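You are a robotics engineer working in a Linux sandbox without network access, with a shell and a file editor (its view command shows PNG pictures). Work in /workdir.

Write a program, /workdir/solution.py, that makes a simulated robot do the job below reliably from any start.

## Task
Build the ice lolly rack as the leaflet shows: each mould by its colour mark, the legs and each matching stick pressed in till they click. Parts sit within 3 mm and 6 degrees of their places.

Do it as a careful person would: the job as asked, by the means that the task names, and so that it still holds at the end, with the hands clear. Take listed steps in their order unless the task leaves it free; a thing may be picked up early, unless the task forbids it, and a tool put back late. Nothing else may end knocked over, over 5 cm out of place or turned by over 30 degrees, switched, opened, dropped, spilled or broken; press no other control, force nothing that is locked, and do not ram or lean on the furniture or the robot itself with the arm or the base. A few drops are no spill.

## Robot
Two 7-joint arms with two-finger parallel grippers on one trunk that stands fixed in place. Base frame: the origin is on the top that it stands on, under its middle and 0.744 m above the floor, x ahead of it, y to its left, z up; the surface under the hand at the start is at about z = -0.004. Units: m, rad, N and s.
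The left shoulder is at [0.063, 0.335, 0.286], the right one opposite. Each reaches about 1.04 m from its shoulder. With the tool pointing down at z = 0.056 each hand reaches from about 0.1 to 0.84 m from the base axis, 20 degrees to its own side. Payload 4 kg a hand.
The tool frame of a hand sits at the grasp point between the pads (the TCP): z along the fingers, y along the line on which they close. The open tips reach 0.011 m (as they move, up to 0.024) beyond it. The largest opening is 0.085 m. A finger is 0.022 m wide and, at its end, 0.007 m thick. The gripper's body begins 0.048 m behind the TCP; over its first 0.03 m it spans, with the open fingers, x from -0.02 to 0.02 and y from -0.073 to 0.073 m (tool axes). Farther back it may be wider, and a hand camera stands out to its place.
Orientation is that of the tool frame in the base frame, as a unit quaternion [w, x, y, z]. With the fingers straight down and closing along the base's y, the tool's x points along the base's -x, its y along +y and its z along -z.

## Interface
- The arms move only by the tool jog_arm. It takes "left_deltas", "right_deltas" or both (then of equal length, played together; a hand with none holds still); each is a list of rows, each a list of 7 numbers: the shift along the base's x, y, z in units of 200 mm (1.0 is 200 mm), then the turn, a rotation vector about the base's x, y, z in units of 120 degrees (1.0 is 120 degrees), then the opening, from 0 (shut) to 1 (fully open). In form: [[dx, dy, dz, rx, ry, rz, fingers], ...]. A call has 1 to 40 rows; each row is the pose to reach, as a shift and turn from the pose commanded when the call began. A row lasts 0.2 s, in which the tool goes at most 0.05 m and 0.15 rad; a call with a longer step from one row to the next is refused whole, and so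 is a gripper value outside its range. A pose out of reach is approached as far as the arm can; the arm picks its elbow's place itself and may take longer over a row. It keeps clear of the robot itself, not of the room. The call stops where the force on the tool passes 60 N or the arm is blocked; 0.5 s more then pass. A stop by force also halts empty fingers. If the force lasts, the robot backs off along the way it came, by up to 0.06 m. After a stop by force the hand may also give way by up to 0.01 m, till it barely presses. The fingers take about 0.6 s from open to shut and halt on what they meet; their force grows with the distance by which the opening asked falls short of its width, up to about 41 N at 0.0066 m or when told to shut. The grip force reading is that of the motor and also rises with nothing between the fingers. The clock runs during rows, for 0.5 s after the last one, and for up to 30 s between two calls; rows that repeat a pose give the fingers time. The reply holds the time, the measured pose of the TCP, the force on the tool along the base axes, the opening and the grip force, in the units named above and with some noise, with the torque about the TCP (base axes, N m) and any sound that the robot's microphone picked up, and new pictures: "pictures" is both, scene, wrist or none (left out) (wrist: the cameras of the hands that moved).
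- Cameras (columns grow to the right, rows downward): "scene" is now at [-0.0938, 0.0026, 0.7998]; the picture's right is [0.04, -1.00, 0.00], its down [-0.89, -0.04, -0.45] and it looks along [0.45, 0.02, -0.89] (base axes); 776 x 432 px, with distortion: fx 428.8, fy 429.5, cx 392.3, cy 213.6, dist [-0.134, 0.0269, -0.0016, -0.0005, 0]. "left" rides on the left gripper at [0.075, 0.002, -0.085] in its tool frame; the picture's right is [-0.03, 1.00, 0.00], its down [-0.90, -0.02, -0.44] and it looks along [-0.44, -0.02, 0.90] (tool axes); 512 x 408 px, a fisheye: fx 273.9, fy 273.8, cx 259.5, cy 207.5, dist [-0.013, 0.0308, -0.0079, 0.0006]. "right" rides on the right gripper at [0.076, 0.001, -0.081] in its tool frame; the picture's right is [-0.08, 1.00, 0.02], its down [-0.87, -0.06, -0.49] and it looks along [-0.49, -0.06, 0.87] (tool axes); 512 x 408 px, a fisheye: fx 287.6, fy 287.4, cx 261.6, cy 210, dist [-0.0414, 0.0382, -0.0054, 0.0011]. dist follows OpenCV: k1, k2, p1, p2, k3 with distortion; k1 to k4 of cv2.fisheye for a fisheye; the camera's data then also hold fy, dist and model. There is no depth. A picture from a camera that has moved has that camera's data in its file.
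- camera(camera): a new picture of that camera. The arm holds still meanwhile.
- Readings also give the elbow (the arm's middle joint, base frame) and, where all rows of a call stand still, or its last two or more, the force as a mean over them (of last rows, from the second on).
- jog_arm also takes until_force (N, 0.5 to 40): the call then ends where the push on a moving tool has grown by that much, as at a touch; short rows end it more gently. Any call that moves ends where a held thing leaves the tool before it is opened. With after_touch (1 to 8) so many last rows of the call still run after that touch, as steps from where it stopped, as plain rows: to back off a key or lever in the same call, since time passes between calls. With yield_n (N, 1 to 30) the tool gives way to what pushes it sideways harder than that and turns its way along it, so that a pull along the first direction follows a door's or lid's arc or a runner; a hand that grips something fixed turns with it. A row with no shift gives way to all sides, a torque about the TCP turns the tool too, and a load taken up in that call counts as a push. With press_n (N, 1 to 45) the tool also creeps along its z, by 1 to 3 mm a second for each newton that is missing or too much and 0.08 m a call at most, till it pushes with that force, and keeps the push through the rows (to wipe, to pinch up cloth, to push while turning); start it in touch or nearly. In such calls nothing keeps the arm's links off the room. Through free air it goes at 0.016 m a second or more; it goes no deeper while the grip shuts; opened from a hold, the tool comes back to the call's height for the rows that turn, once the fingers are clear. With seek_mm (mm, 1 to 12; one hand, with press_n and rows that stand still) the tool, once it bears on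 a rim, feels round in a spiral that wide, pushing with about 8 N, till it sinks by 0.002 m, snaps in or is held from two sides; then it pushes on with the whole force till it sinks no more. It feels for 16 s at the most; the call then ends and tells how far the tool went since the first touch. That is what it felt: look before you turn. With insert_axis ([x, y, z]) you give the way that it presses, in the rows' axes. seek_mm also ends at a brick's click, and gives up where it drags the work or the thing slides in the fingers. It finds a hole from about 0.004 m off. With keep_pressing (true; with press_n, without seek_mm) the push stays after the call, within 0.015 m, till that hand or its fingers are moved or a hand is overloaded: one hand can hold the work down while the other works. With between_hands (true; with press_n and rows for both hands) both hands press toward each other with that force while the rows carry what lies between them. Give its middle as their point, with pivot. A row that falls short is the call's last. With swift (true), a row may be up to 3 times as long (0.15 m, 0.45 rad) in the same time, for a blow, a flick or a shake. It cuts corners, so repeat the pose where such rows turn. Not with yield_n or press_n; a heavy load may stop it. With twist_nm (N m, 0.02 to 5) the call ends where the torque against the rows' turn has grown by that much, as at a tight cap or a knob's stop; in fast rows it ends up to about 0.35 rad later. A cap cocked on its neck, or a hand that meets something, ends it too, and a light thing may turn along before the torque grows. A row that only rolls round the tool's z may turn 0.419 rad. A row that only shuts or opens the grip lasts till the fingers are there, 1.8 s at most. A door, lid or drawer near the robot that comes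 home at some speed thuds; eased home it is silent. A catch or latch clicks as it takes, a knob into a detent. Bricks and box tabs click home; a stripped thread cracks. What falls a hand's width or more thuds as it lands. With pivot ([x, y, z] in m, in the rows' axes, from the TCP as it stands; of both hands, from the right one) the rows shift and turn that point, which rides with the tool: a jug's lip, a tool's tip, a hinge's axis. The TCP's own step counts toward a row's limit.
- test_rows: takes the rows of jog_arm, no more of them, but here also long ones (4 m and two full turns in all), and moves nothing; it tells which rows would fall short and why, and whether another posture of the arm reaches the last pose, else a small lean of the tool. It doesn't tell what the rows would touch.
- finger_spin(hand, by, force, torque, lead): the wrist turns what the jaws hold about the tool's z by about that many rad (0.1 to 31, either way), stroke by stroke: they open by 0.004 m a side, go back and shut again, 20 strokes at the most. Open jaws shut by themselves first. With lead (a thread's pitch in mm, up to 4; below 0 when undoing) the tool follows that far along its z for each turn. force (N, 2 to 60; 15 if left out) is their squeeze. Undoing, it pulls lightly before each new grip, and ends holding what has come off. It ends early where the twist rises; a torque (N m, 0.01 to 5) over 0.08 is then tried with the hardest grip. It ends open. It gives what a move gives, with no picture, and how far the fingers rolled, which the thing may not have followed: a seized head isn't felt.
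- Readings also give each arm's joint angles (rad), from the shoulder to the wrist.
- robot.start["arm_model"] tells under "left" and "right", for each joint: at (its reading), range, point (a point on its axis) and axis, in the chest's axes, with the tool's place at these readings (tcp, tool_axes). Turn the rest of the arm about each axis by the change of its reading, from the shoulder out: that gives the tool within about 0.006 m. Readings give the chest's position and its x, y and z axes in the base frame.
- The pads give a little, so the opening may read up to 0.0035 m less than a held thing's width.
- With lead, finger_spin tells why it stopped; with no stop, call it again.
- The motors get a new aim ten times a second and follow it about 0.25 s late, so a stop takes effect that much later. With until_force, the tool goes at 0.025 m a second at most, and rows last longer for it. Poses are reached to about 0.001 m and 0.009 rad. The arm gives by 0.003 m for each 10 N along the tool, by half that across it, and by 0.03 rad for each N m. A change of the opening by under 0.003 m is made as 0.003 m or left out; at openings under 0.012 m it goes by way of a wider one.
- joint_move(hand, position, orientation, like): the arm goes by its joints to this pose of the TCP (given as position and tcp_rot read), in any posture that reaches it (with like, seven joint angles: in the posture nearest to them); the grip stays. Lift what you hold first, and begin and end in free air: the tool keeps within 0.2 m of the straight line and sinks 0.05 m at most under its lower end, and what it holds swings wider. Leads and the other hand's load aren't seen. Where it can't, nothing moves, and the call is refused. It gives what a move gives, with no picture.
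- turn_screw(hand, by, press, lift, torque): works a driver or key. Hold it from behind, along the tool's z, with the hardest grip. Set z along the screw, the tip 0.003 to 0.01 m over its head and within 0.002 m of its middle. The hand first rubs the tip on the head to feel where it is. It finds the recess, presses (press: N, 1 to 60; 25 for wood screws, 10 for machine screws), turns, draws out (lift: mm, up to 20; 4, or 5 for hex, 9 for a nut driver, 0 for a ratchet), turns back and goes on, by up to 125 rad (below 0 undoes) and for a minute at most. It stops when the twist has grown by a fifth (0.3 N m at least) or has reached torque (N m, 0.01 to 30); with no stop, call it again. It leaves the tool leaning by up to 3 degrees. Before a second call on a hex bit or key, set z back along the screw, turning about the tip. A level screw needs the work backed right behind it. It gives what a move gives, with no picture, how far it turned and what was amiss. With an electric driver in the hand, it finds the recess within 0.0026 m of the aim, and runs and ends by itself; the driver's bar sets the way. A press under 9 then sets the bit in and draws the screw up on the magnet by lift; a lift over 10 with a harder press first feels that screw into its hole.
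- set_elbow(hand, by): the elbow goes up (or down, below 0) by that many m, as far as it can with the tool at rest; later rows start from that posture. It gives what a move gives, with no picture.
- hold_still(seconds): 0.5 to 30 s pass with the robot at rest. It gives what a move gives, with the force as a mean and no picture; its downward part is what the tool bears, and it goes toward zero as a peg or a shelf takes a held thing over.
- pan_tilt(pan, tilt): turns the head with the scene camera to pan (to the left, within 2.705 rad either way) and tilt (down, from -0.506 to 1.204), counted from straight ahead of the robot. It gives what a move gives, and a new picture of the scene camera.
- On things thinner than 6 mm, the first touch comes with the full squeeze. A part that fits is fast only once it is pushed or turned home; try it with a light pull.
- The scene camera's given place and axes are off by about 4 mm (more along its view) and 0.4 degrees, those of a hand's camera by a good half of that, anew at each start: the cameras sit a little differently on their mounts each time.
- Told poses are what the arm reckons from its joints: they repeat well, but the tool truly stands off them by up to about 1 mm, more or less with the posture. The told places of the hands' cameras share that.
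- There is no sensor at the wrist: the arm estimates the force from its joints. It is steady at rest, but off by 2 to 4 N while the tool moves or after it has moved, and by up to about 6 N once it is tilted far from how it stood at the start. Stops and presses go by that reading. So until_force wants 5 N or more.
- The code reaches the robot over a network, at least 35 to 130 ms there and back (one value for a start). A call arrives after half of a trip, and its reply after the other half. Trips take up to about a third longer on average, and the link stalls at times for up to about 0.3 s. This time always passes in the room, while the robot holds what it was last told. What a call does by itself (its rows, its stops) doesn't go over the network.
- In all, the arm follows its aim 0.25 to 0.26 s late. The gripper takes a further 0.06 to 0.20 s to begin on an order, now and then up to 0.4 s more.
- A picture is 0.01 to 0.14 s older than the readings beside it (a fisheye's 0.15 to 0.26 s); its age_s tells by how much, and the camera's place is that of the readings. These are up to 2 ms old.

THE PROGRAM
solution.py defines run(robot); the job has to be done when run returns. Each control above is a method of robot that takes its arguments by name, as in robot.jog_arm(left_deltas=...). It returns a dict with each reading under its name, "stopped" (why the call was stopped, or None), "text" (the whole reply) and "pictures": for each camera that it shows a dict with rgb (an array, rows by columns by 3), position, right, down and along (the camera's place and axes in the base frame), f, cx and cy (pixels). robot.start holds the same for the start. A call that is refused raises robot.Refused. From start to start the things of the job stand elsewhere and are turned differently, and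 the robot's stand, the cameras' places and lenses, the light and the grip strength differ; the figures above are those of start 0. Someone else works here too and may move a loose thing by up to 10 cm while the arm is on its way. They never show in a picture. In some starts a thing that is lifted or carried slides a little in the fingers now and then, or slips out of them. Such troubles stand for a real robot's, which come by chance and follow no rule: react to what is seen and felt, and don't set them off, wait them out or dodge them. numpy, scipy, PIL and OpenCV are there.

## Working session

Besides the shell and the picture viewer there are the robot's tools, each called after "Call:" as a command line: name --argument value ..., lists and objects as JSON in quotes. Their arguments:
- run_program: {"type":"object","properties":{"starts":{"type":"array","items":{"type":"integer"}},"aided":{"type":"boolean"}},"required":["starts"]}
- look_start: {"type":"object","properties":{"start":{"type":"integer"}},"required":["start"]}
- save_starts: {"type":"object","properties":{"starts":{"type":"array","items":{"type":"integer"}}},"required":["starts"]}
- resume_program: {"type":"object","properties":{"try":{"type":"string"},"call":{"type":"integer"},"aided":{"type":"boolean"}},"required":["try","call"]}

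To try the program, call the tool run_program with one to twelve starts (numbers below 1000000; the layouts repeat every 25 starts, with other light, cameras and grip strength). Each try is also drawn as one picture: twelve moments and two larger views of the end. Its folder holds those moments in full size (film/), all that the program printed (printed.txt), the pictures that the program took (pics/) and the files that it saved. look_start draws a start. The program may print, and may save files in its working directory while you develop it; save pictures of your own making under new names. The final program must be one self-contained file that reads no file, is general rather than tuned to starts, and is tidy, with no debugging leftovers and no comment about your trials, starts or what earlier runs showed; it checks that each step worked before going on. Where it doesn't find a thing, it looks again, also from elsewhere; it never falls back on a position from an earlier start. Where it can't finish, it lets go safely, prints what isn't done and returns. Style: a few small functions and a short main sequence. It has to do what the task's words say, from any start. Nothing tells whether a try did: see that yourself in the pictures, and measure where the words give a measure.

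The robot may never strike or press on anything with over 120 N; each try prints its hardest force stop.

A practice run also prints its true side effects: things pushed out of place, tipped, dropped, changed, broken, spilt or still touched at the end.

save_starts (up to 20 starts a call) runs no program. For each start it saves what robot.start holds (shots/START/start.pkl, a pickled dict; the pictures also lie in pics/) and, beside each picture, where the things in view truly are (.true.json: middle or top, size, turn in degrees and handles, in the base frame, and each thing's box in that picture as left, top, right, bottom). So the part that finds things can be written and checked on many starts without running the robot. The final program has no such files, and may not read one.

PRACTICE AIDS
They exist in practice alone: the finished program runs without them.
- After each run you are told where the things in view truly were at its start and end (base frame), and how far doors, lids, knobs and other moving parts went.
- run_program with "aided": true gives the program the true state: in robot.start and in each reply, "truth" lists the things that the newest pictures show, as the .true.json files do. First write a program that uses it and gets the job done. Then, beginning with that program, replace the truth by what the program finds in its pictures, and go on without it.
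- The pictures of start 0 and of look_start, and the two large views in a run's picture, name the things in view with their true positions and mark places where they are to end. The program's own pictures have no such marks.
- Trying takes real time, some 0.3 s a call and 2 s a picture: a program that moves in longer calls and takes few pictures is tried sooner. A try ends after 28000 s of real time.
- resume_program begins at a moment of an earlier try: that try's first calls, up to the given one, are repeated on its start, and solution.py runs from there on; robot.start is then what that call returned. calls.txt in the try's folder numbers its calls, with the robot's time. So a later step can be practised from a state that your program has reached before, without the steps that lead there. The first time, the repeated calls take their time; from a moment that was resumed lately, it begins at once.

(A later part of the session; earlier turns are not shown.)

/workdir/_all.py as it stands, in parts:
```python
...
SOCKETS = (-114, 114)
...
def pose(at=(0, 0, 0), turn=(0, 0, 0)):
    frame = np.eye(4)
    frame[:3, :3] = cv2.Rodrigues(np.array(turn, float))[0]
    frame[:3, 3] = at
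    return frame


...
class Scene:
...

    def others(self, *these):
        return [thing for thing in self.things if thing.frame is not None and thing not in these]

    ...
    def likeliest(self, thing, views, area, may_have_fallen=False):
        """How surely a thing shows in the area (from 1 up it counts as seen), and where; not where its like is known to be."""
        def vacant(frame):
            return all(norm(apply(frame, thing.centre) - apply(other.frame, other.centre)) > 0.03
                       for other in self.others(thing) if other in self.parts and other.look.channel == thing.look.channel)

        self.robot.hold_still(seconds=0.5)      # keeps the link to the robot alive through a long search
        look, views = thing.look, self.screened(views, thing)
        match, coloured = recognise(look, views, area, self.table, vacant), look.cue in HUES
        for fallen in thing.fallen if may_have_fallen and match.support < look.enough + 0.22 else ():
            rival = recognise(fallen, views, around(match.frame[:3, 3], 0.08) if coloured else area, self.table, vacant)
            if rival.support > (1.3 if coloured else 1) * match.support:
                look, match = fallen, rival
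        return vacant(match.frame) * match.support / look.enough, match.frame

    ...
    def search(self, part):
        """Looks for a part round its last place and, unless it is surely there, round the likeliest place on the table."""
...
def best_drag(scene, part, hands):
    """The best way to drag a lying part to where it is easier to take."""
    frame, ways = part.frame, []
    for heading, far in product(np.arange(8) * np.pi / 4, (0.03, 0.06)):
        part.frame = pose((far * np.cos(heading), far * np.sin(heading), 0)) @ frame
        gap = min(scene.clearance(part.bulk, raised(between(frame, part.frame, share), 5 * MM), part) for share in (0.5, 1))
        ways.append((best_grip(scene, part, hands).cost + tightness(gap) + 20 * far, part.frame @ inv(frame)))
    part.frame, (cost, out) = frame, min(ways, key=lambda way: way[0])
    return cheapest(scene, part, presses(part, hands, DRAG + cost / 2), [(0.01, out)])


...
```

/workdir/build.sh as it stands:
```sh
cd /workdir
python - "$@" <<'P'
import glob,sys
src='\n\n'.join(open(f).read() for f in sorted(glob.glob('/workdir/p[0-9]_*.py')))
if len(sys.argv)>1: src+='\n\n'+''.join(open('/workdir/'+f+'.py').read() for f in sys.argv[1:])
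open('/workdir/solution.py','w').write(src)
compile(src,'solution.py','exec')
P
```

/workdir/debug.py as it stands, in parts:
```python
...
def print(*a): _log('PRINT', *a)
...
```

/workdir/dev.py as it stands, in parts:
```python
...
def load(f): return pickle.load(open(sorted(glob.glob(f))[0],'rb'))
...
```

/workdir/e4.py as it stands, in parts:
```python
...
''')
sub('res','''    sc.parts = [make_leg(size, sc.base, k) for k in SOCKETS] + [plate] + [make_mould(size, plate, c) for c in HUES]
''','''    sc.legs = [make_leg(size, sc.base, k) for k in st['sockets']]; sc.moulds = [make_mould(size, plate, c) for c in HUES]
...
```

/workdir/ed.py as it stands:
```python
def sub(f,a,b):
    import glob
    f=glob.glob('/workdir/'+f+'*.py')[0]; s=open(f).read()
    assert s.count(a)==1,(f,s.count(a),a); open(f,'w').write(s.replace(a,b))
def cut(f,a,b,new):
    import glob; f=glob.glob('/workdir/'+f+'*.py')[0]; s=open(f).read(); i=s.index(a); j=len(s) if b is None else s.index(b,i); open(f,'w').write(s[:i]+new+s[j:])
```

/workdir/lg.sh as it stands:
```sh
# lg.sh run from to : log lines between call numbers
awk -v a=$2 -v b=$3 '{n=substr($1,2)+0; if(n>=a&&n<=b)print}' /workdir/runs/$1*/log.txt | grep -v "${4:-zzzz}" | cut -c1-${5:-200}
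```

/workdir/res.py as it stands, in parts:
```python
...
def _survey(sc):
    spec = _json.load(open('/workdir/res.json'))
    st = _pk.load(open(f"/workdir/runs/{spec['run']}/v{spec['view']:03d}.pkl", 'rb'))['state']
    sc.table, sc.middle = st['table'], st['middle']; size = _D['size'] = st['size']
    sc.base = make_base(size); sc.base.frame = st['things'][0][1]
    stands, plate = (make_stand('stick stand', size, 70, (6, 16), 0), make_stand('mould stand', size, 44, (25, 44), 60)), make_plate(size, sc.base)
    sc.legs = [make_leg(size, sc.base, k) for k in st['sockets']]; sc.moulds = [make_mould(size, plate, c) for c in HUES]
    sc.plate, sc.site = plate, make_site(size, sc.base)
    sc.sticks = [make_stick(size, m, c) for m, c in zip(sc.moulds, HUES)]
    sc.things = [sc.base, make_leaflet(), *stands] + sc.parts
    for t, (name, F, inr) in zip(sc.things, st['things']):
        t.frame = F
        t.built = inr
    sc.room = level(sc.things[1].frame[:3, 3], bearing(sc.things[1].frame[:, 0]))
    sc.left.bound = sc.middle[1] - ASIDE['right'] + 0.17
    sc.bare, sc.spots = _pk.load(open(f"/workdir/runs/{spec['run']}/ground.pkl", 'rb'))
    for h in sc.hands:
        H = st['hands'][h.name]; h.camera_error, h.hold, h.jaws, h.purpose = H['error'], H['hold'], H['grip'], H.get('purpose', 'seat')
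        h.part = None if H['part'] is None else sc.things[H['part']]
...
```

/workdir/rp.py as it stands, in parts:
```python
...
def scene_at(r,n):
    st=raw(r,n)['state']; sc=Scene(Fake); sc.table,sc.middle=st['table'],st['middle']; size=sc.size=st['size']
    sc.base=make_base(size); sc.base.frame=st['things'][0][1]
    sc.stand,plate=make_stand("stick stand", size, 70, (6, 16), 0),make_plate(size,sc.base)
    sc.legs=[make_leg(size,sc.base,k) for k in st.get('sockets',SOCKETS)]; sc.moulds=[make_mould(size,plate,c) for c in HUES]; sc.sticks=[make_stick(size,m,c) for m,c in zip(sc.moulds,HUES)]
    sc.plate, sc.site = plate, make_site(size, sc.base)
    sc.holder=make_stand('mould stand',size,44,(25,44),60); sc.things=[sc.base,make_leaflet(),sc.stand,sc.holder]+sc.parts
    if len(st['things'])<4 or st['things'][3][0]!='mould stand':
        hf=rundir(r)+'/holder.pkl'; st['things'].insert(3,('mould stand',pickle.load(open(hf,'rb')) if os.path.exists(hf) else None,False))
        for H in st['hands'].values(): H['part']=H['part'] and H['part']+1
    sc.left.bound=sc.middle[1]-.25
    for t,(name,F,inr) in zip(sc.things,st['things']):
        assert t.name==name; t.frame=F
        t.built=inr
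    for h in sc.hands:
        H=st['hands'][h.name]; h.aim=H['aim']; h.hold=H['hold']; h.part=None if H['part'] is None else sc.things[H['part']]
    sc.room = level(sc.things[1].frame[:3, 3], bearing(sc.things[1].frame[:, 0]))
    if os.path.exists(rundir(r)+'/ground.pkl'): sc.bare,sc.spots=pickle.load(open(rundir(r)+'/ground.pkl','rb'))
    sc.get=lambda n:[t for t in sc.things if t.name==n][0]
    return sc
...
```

```bash
cd /workdir; python ev.py 035_start812; sh lg.sh 035_start812 0 300 'fit\|rub\|view\|recognise' 220 | grep -v "grip leg NONE" | head -90
```

```text
035_start812 REF PRINT the leg had to be dragged into the open; trying again 107:l17c=17 LAY 149:l76p=77 HO 168:r6s=6 195:noin 214:noin LAY 256:r6s=6 277:noin 296:noin LAY 337:r6s=6 345:arm 351:arm LAY 398:r6s=6 405:arm 423:noin LAY 466:r6s=6 485:STOPPED LAY
[1 523] MAKE_ROOM leg
[1 523]   grip pink mould right (455.7,12.4,108.5 yaw -6.9 tilt 179.8) w 26.3 cost 0.18 crowd 0.00 out [0. 0.] 0 seat at [ -0.  -0. -14.] 0.1s
[1 523]   grip pink mould right (455.7,12.4,108.5 yaw -6.9 tilt 179.8) w 26.3 cost 0.18 crowd 0.00 out [0. 0.] 0 seat at [ -0.  -0. -14.] 0.0s
[1 523]   grip green mould right (331.8,-106.5,110.5 yaw 16.0 tilt 180.0) w 26.3 cost 0.15 crowd 0.00 out [0. 0.] 0 seat at [ -0.   0. -14.] 0.0s
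[1 523]   grip green mould right (331.8,-106.5,110.5 yaw 16.0 tilt 180.0) w 26.3 cost 0.15 crowd 0.00 out [0. 0.] 0 seat at [ -0.   0. -14.] 0.1s
[1 523]   grip orange stick left (364.0,302.5,105.9 yaw -88.8 tilt 178.3) w 10.5 cost 0.22 crowd 0.00 out [0. 0.] 0 seat at [-0.  0. 12.] 0.1s
[1 523]   grip orange stick left (364.0,302.5,105.9 yaw -88.8 tilt 178.3) w 10.5 cost 0.22 crowd 0.00 out [0. 0.] 0 seat at [-0.  0. 12.] 0.0s
[1 523] BUILD_IN leg
[51 623]    joint_move right [0.113, 0.346, -0.353, 1.484, 0.12, 1.337, -0.286] -> [0.351, 0.318, -0.016, 1.497, 0.005, 1.328, -0.178] [-0.3  0.  -0.1] None
[56 630]    joint_move right [0.463, 0.278, -0.281, 1.567, 0.082, 1.306, 0.438] -> [0.674, 0.264, -0.002, 1.574, 0.002, 1.302, 0.517] [ 0.1 -0.4 -0.4] None
[62 638] REFRESH
[82 682]   grip leg left (306.3,541.8,29.0 yaw -9.9 tilt 167.4) w 17.3 cost 6.82 crowd 2.31 out [0. 0.] 0 carry at [32. -4. 13.] 1.0s
[82 682]   grip leg left (280.5,505.6,43.2 yaw -9.9 tilt 180.0) w 17.3 cost 3.92 crowd 0.32 out [0. 0.] 0 carry at [-27.  -9.  14.] 0.2s
[82 682]   grip leg left (292.9,463.1,43.2 yaw -9.9 tilt 180.0) w 17.3 cost 3.90 crowd 0.32 out [0. 0.] 0 carry at [-27.  -9.  14.] 0.2s
[82 682]   grip leg left (272.8,519.7,24.8 yaw -9.9 tilt 180.0) w 17.3 cost 4.23 crowd 0.51 out [0. 0.] 0 carry at [33. -8. 13.] 0.3s
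[82 682]   grip leg left (306.3,499.4,29.0 yaw -9.9 tilt 167.4) w 17.3 cost 6.81 crowd 2.31 out [0. 0.] 0 carry at [32. -4. 13.] 1.2s
[82 682]   grip leg left (290.4,477.2,24.8 yaw 170.1 tilt 180.0) w 17.3 cost 4.59 crowd 0.51 out [0. 0.] 0 carry at [33. -8. 13.] 0.5s
[89 731]    left {'until_force': 8} pos [0.2728, 0.5052, 0.0623] F [0.2, 0.0, 0.3] open 0.0 heard None None
[90 736]    left {'until_force': 6} pos [0.2729, 0.5045, 0.0456] F [2.5, 1.1, -0.4] open 0.0 heard None TOUCH
[91 737]    left {'until_force': 6} pos [0.2739, 0.5059, 0.0461] F [2.2, 1.2, 0.0] open 0.0 heard None TOUCH
[91 737]   feel left 13.8
[92 740]    left {'press_n': 6} pos [0.2453, 0.5061, 0.0456] F [4.3, 0.2, 6.6] open 0.0 heard None None
[92 740] PRINT the leg had to be dragged into the open; trying again
[93 742]    SHORT left want (244.3,506.0,300.0 yaw 45.1 tilt 180.0) got (243.2,505.4,296.9 yaw 45.0 tilt 180.0) [-0.412, -0.122, 0.314, 2.002, 0.04, 1.257, -0.077] ["left joints allow a turn about the tool's z of: [4.538
[94 743] BUILD_IN leg
[94 743]   grip leg left (292.9,463.1,43.2 yaw -9.9 tilt 180.0) w 17.3 cost 3.90 crowd 0.32 out [0. 0.] 0 carry at [-27.  -9.  14.] 0.2s
[102 755]   grip leg left (296.7,469.2,43.5 yaw -8.4 tilt 180.0) w 17.3 cost 4.58 crowd 1.02 out [0. 0.] 0 carry at [-27.  -9.  14.] 0.7s
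[105 766]    left {'until_force': 8} pos [0.2966, 0.4695, 0.0612] F [0.0, -1.4, 0.1] open 0.0273 heard None None
[106 770]    left {'until_force': 6} pos [0.2966, 0.4689, 0.0436] F [-0.8, -1.5, 1.9] open 0.0273 heard None None
[106 770]   feel left 0.3
[107 771]   grasped leg 0.0173 expected 0.0173
[108 774]    left {'until_force': 10} pos [0.2968, 0.4686, 0.0579] F [1.0, -0.8, -2.5] open 0.0173 heard None None
[110 777] LAY_DOWN left
[113 783]    left {'until_force': 8} pos [0.5537, 0.591, 0.0586] F [1.9, 1.5, 1.9] open 0.0173 heard None None
[114 787]    left {'until_force': 6} pos [0.5542, 0.5909, 0.041] F [-0.2, 0.5, -1.4] open 0.0173 heard None None
[114 787]   feel left 0.4
[129 814]    joint_move left [-0.3, 0.749, 0.798, 0.918, -0.506, 1.635, -1.316] -> [-0.607, 0.684, 0.035, 0.894, -0.021, 1.566, -1.587] [-0.4 -0.3 -0.3] None
[133 823]   grip leg left (577.0,608.0,9.5 yaw -52.1 tilt 180.0) w 76.9 cost 2.93 crowd 0.32 out [0. 0.] 0 pass at [  0. -12.  14.] 0.1s
[141 842]    joint_move left [-0.763, 0.667, -0.48, 0.998, 0.29, 1.534, 0.504] -> [-0.557, 0.623, -0.026, 1.007, 0.016, 1.513, 0.674] [ 0.5 -0.2 -0.5] None
[144 846]   grip leg left (577.1,608.8,10.2 yaw -51.8 tilt 180.0) w 76.9 cost 2.95 crowd 0.32 out [0. 0.] 0 pass at [ -0. -12.  14.] 0.1s
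[147 857]    left {'until_force': 8} pos [0.5772, 0.6092, 0.028] F [-0.9, 0.4, 1.4] open 0.0848 heard None None
[148 861]    left {'until_force': 6} pos [0.577, 0.609, 0.01] F [0.0, 1.1, 1.7] open 0.0848 heard None None
[148 861]   feel left 0.3
[149 863]   grasped leg 0.0767 expected 0.0769
[150 865]    left {'until_force': 10} pos [0.577, 0.6088, 0.0239] F [-1.1, -1.6, -0.7] open 0.0767 heard None None
[152 869] HAND_OVER
[158 880]    joint_move left [0.686, 0.506, -0.447, 1.162, 0.209, 1.513, -0.15] -> [0.974, 0.262, 0.016, 1.492, 0.04, 0.997, 0.026] [-0.6 -0.4  0.2] None
[159 883]    joint_move left [0.974, 0.262, 0.016, 1.492, 0.04, 0.997, 0.026] -> [1.072, 0.136, 0.098, 1.817, 0.168, 0.412, -0.059] [-0.4  0.   0.4] None
[160 886]    joint_move left [1.072, 0.136, 0.098, 1.817, 0.168, 0.412, -0.059] -> [1.079, 0.162, 0.119, 2.084, -0.161, -0.283, 0.326] [-0.3  0.1  0.4] None
[161 888]    joint_move left [1.079, 0.162, 0.119, 2.084, -0.161, -0.283, 0.326] -> [0.963, 0.398, 0.031, 2.213, 0.014, -1.044, 0.23] [-0.1  0.4 -0.4] None
[161 888]   grip leg right (440.6,-189.2,386.4 yaw 35.9 tilt 165.8) w 6.1 cost 0.12 crowd 0.00 out [0. 0.] 0 seat at [ -0.  -0. -27.] 0.1s
[163 892]   grip leg right (440.6,-189.2,386.4 yaw 35.9 tilt 165.8) w 6.1 cost 0.12 crowd 0.00 out [0. 0.] 0 seat at [ -0.  -0. -27.] 0.0s
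[166 897]    right {'until_force': 8} pos [0.4408, -0.1892, 0.4047] F [0.4, -0.4, 0.7] open 0.0157 heard None None
[167 902]    right {'until_force': 6} pos [0.4406, -0.1895, 0.3866] F [3.0, 0.1, 1.5] open 0.0157 heard None None
[167 902]   feel left 0.3
[168 903]   grasped leg 0.0059 expected 0.0061
[171 909]    joint_move left [0.963, 0.396, 0.031, 2.213, 0.012, -1.04, 0.23] -> [1.023, 0.166, 0.059, 2.087, -0.166, -0.298, 0.337] [ 0.1 -0.3  0.5] None
[172 912]    joint_move left [1.023, 0.166, 0.059, 2.087, -0.166, -0.298, 0.337] -> [1.122, 0.134, 0.161, 1.82, 0.126, 0.407, -0.016] [-0.4  0.2  0.1] None
[173 914]    joint_move left [1.122, 0.134, 0.161, 1.82, 0.126, 0.407, -0.016] -> [0.988, 0.26, 0.033, 1.497, 0.04, 0.991, 0.021] [-0.2  0.  -0.2] None
[174 916]    joint_move left [0.988, 0.26, 0.033, 1.497, 0.04, 0.991, 0.021] -> [0.955, 0.468, 0.035, 1.175, -0.017, 1.497, 0.028] [-0.2 -0.2 -0.4] None
[174 916] LINE_UP right
[181 929]    SHORT right want (312.7,6.4,150.2 yaw 1.5 tilt 179.7) got (312.4,9.5,150.2 yaw 1.5 tilt 179.3) [0.84, 0.454, -0.115, 1.831, 0.058, 0.852, -0.956] ["right joints allow a turn about the tool's z of: [3.316, -5
[183 931]    SHORT right want (327.9,10.8,153.3 yaw 1.5 tilt 163.1) got (329.3,8.6,153.4 yaw 1.7 tilt 163.3) [0.646, 0.616, -0.183, 1.578, -0.103, 1.169, -0.726] ["right joints allow a turn about the tool's z of: [3.316,
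[185 934]    right {'until_force': 8} pos [0.3266, 0.0096, 0.1385] F [2.3, -0.4, 0.1] open 0.0059 heard None None
[186 939]    right {'until_force': 6} pos [0.3279, 0.0099, 0.1163] F [2.0, -0.6, 0.6] open 0.0059 heard None TOUCH
[187 940]    right {'until_force': 6} pos [0.3279, 0.0099, 0.1163] F [1.7, -0.2, 0.4] open 0.0059 heard None TOUCH
[187 940]   feel left 17.0
[195 950] PRINT the leg does not go in; trying again
[196 951] BUILD_IN leg
[196 951] LINE_UP right
[200 956]    SHORT right want (312.9,-2.4,150.2 yaw 1.5 tilt 179.7) got (312.6,0.6,151.0 yaw 1.4 tilt 179.4) [0.777, 0.445, -0.183, 1.85, 0.096, 0.848, -0.981] ["right joints allow a turn about the tool's z of: [3.316, -
[202 958]    SHORT right want (328.2,2.0,153.3 yaw 1.5 tilt 163.1) got (329.1,-0.5,153.0 yaw 1.8 tilt 163.4) [0.592, 0.609, -0.248, 1.604, -0.065, 1.154, -0.745] ["right joints allow a turn about the tool's z of: [3.316,
[204 961]    right {'until_force': 8} pos [0.3272, 0.0013, 0.1382] F [0.6, -0.6, 0.3] open 0.0059 heard None None
[205 966]    right {'until_force': 6} pos [0.3278, 0.0014, 0.1164] F [0.2, -0.5, 1.8] open 0.0059 heard None TOUCH
[206 967]    right {'until_force': 6} pos [0.3278, 0.0014, 0.1164] F [0.2, -0.5, 1.7] open 0.0059 heard None TOUCH
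[206 967]   feel left 17.1
[214 977] PRINT the leg does not go in; trying again
[215 978] BUILD_IN leg
[215 978] LAY_DOWN right
[218 984]    right {'until_force': 8} pos [0.5667, -0.1853, 0.1038] F [1.7, -1.3, 1.7] open 0.0059 heard None None
[219 989]    right {'until_force': 6} pos [0.5665, -0.1853, 0.0901] F [1.9, -2.4, 1.0] open 0.0059 heard None TOUCH
[220 990]    right {'until_force': 6} pos [0.5666, -0.1853, 0.0901] F [1.9, -2.3, 1.1] open 0.0059 heard None TOUCH
[220 990]   feel left 4.3
[234 1013]    joint_move right [0.126, 0.518, -0.396, 1.229, 0.195, 1.429, 0.906] -> [0.356, 0.483, 0.01, 1.243, -0.007, 1.414, 1.061] [-0.2 -0.2 -0.1] None
[236 1017]    joint_move right [0.222, 0.466, -0.244, 1.286, 0.108, 1.396, 2.014] -> [0.347, 0.454, -0.037, 1.292, 0.014, 1.393, 2.089] [-0.1 -0.3  0.3] None
[240 1022]   grip leg right (558.0,-176.7,79.7 yaw -45.8 tilt 180.0) w 6.1 cost 0.20 crowd 0.00 out [0. 0.] 0 seat at [ -0.  -0. -27.] 0.1s
[249 1038]    joint_move right [0.689, 0.553, 0.703, 1.234, -0.353, 1.475, -0.829] -> [0.305, 0.503, 0.009, 1.213, -0.005, 1.429, -1.093] [-0.3 -0.5  0. ] None
[251 1040]   grip leg right (558.3,-176.2,80.3 yaw -45.9 tilt 180.0) w 6.1 cost 0.20 crowd 0.00 out [0. 0.] 0 seat at [ -0.  -0. -27.] 0.1s
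[254 1048]    right {'until_force': 8} pos [0.5583, -0.1762, 0.098] F [0.0, -0.2, 0.9] open 0.0159 heard None None
[255 1052]    right {'until_force': 6} pos [0.5588, -0.1762, 0.0798] F [1.6, -0.8, 0.5] open 0.0159 heard None None
```

View /workdir/runs/035_start812/film.png

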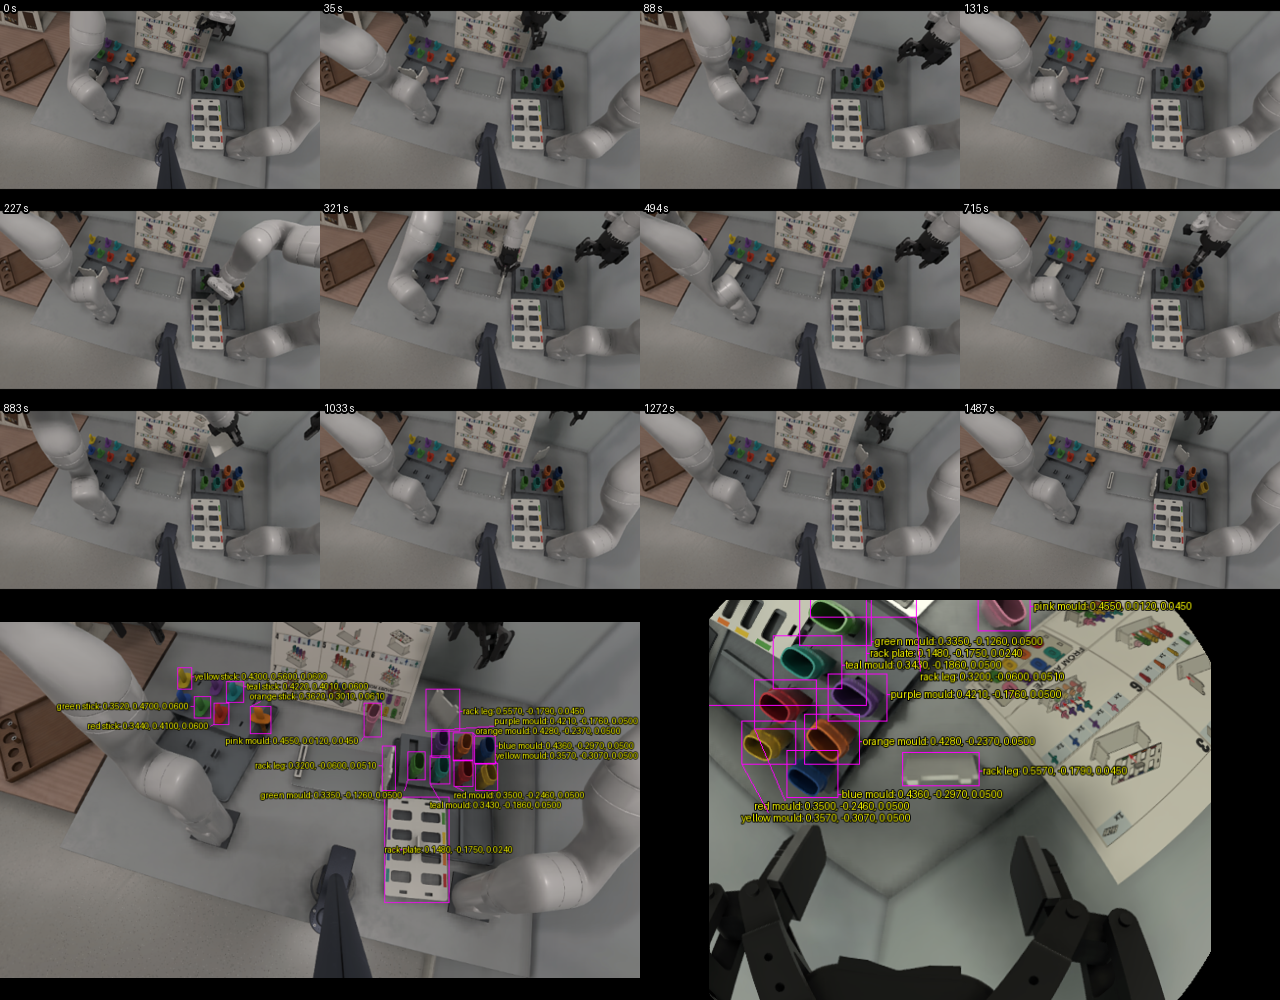

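```bash
cd /workdir && python - <<'P'
import pickle,numpy as np
st=pickle.load(open('runs/034_start812/v031.pkl','rb'))['state']
print(st['sockets'])
for n,F,b in st['things'][:7]: print(n,None if F is None else F[:3,3].round(3),b, F[:3,0].round(2))
P
cat off.sh; cat dev.py | head -40; cat ev.py; cat yw.py; cat t57.py
```

```text
[np.float64(114.0), np.float64(-114.0)]
base [0.309 0.12  0.015] True [ 0.03 -1.    0.  ]
leaflet [ 0.505  0.126 -0.002] False [0.5  0.01 0.87]
stick stand [0.388 0.435 0.065] False [-0.12 -0.99  0.  ]
mould stand [ 0.385 -0.188  0.041] False [ 0.17 -0.98  0.  ]
leg [0.315 0.495 0.018] False [ 0.17  0.93 -0.33]
leg [0.313 0.005 0.088] True [1.   0.03 0.  ]
plate [ 0.149 -0.167  0.016] False [0.97 0.22 0.  ]
# off.sh script starts... : runs script on two cores
s=$1; shift; a=""; b=""; k=0; for x in "$@"; do if [ $((k%2)) = 0 ]; then a="$a $x"; else b="$b $x"; fi; k=$((k+1)); done
python -c "import dev"; (OMP_NUM_THREADS=1 python $s $a > a.txt 2>&1 & OMP_NUM_THREADS=1 python $s $b > b.txt 2>&1; wait); for f in a.txt b.txt; do if grep -q Traceback $f; then tail -7 $f; else grep -v REACH $f; fi; done
import glob,pickle,sys,time,os
src=''.join(open(f).read()+'\n\n' for f in sorted(glob.glob('/workdir/p[0-9]_*.py')))
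if open('/workdir/_all.py').read()!=src: open('/workdir/_all.tmp%d'%os.getpid(),'w').write(src); os.replace('/workdir/_all.tmp%d'%os.getpid(),'/workdir/_all.py')
from _all import *
np.set_printoptions(suppress=True,precision=4,linewidth=200)
def load(f): return pickle.load(open(sorted(glob.glob(f))[0],'rb'))
def told(P):
    T=np.eye(4); T[:3,:3]=Rotation.from_matrix(np.column_stack([P['right'],P['down'],P['along']])).as_matrix(); T[:3,3]=P['position']; return T
def tool(P):
    T=np.eye(4); T[:3,3],T[:3,:3]=P['tool']; return T
def draw(view,items,scale=2,gain=130):
    i=cv2.resize(np.clip(view.rgb*gain,0,255).astype(np.uint8)[...,::-1],None,fx=scale,fy=scale,interpolation=cv2.INTER_CUBIC).copy()
    for shape,frame in items:
        p=apply(frame,shape.outline(apply(inv(frame),view.frame[:3,3]))[0]); uv=view.project(p); ok=view.sees(uv,view.distance(p))
        for (u,v),k in zip((uv+0.5)*scale-0.5,ok):
            if abs(u)<5000 and abs(v)<5000: cv2.circle(i,(int(round(u)),int(round(v))),1 if scale>1.5 else 0,(0,255,255) if k else (255,0,255),-1)
    return i
def sheet(ims,cols,out='v/m.png'):
    h=max(i.shape[0] for i in ims); w=max(i.shape[1] for i in ims); M=np.zeros(((len(ims)+cols-1)//cols*h,cols*w,3),np.uint8)
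    for k,i in enumerate(ims): M[k//cols*h:k//cols*h+i.shape[0],k%cols*w:k%cols*w+i.shape[1]]=i if i.ndim==3 else i[...,None]
    cv2.imwrite(out,M)
def label(i,t): i=np.ascontiguousarray(i); cv2.putText(i,str(t),(3,14),0,0.5,(0,0,255),2); return i
GOOD=[s for s in range(100,125) if s not in (114,117,122)]
# ev.py RUN [from] [to]: compact event list
import sys,glob,re
for f in sorted(glob.glob(f'runs/{sys.argv[1]}*/log.txt')):
    a,b=(int(sys.argv[2]),int(sys.argv[3])) if len(sys.argv)>2 else (0,1e9)
    out=[]; last=None
    for l in open(f):
        m=re.match(r'\[(\d+) \d+\] +(.*)',l)
        if not m: continue
        c,t=int(m[1]),m[2]
        if t.startswith('grip '): last=t
        if not a<=c<=b: continue
        g=lambda: (lambda m: f"{m[1][0]}{m[2]}{m[3][0]}" if m else '')(re.search(r'(left|right) .* w (\d+).* (seat|pass|carry)',last or ''))
        if t.startswith('FAULT'): out.append(f'\n  {c}:DROP {t[6:].split(" (")[0]} z{t.split(",")[2].split(".")[0]}')
        elif t.startswith('grasped'): out.append(f'{c}:{g()}={float(t.split()[-3])*1e3:.0f}')
        elif t.startswith('HAND_OVER'): out.append('HO')
        elif t.startswith('LAY_DOWN'): out.append('LAY')
        elif t.startswith('REFRESH'): out.append('REF')
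        elif t.startswith('FIND_RACK'): out.append('RACK')
        elif 'heard snap' in t or 'heard click' in t: out.append('SNAP')
        elif t.startswith('MISSING'): out.append(t)
        elif t.startswith('PRINT'):
            for k,v in (('stopped','STOPPED'),('missed','miss'),('in the way','way'),('no room','noroom'),('not to be seen','unseen'),('slipped','slip'),('turned in','turned'),('caught','caught'),('stood up','7x'),('did not get','arm'),('reach','reach'),('go in','noin'),('jams','jam'),('go home','nohome'),('bears','nobear')):
                if k in t: out.append(f'{c}:{v}'+(f'({g()})' if v in('miss','way') else '')); break
            else: out.append(t)
    txt=' '.join(out)
    txt=re.sub(r'( \d+:[lr]\d+s=\d+( SNAP| RACK)*){3,}',lambda m:' '+m[0].split()[0]+' .. '+m[1].strip(),txt)
    print(f[5:17],txt[:1500])
# yw.py RUN: true yaw/offset of moulds against the plate at the last views; sticks' seek flags
import glob,pickle,sys,re,numpy as np
for d in sorted(glob.glob(f'runs/{sys.argv[1]}*')):
    vs=sorted(glob.glob(d+'/v*.pkl')); T={}
    for f in vs[-4:]:
        for t in pickle.load(open(f,'rb'))['truth'] or []: T[t['name']]=t
    if 'rack plate' not in T: continue
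    log=open(d+'/log.txt').read(); out=[]
    for c in 'teal blue purple pink red orange yellow'.split():
        m=T.get(c+' mould'); sec=''.join(s for s in log.split('BUILD_IN ') if s.startswith(c+' stick'))
        if m and sec: out.append(f"{c[:3]} {(m['yaw']-T['rack plate']['yaw']+90)%180-90:+.0f}{'S'*sec.count('seek_mm')}")
    print(d[5:],' '.join(out))
from rp import *
E=[]
for r in sorted(glob.glob('runs/034_*')):
    r=r[5:]; n=count(r); sc=scene_at(r,n); v=getview(r,n)
    if not sc.plate.built: continue
    out=[]; shape=Shape(sc.size,[oval(22,10.4,3,43),oval(56,32,0,3),oval(48,26,-18,0),oval(54,32,-21,-18)])
    for st in sc.sticks[:7]:
        t=truth_of(v,st.name.replace('stick','mould')); o=''
        for off in (0,0.12):
            m=fit(shape,st.frame@level((0,0,0),off),sc.screened([v],st,st.anchor),st.look.channel,(0.002,0.002,0.001,0,0,0.15,0)); e=wrap(np.degrees(bearing(m.frame[:,0]))-t['yaw'],90); o+=f"{e:+.0f}"; E.append(e)
        out.append(f"{m.support:.1f}:{o}")
    print(r,*out)
print(np.std(E))
```

```bash
cd /workdir && python - <<'P'
s=open('res.py').read()
s=s.replace("for k in st['sockets']]","for k in SOCKETS]")
s=s.replace("    sc.left.bound =","    sc.legs = [sc.legs[int(k > 0)] for k in st['sockets']]\n    sc.left.bound =")
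open('res.py','w').write(s)
s=open('rp.py').read()
s=s.replace("for k in st.get('sockets',SOCKETS)]","for k in SOCKETS]")
s=s.replace("    sc.left.bound=","    sc.legs=[sc.legs[int(k>0)] for k in st.get('sockets',SOCKETS)]\n    sc.left.bound=")
open('rp.py','w').write(s)
from ed import sub
sub('p5','''        self.robot.hold_still(seconds=0.5)      # keeps the link to the robot alive through a long search
''','''        self.keep_alive()
''')
sub('p5','''    def others(self, *these):''','''    def keep_alive(self):
        """Keeps the link to the robot busy through a long search."""
        self.robot.hold_still(seconds=0.5)

    def others(self, *these):''')
sub('p6','''(0.03, 0.06)):
        part.frame = pose(''','''(0.03, 0.06)):
        scene.keep_alive()
        part.frame = pose(''')
P
sh build.sh debug
```

```text
(no output)
```

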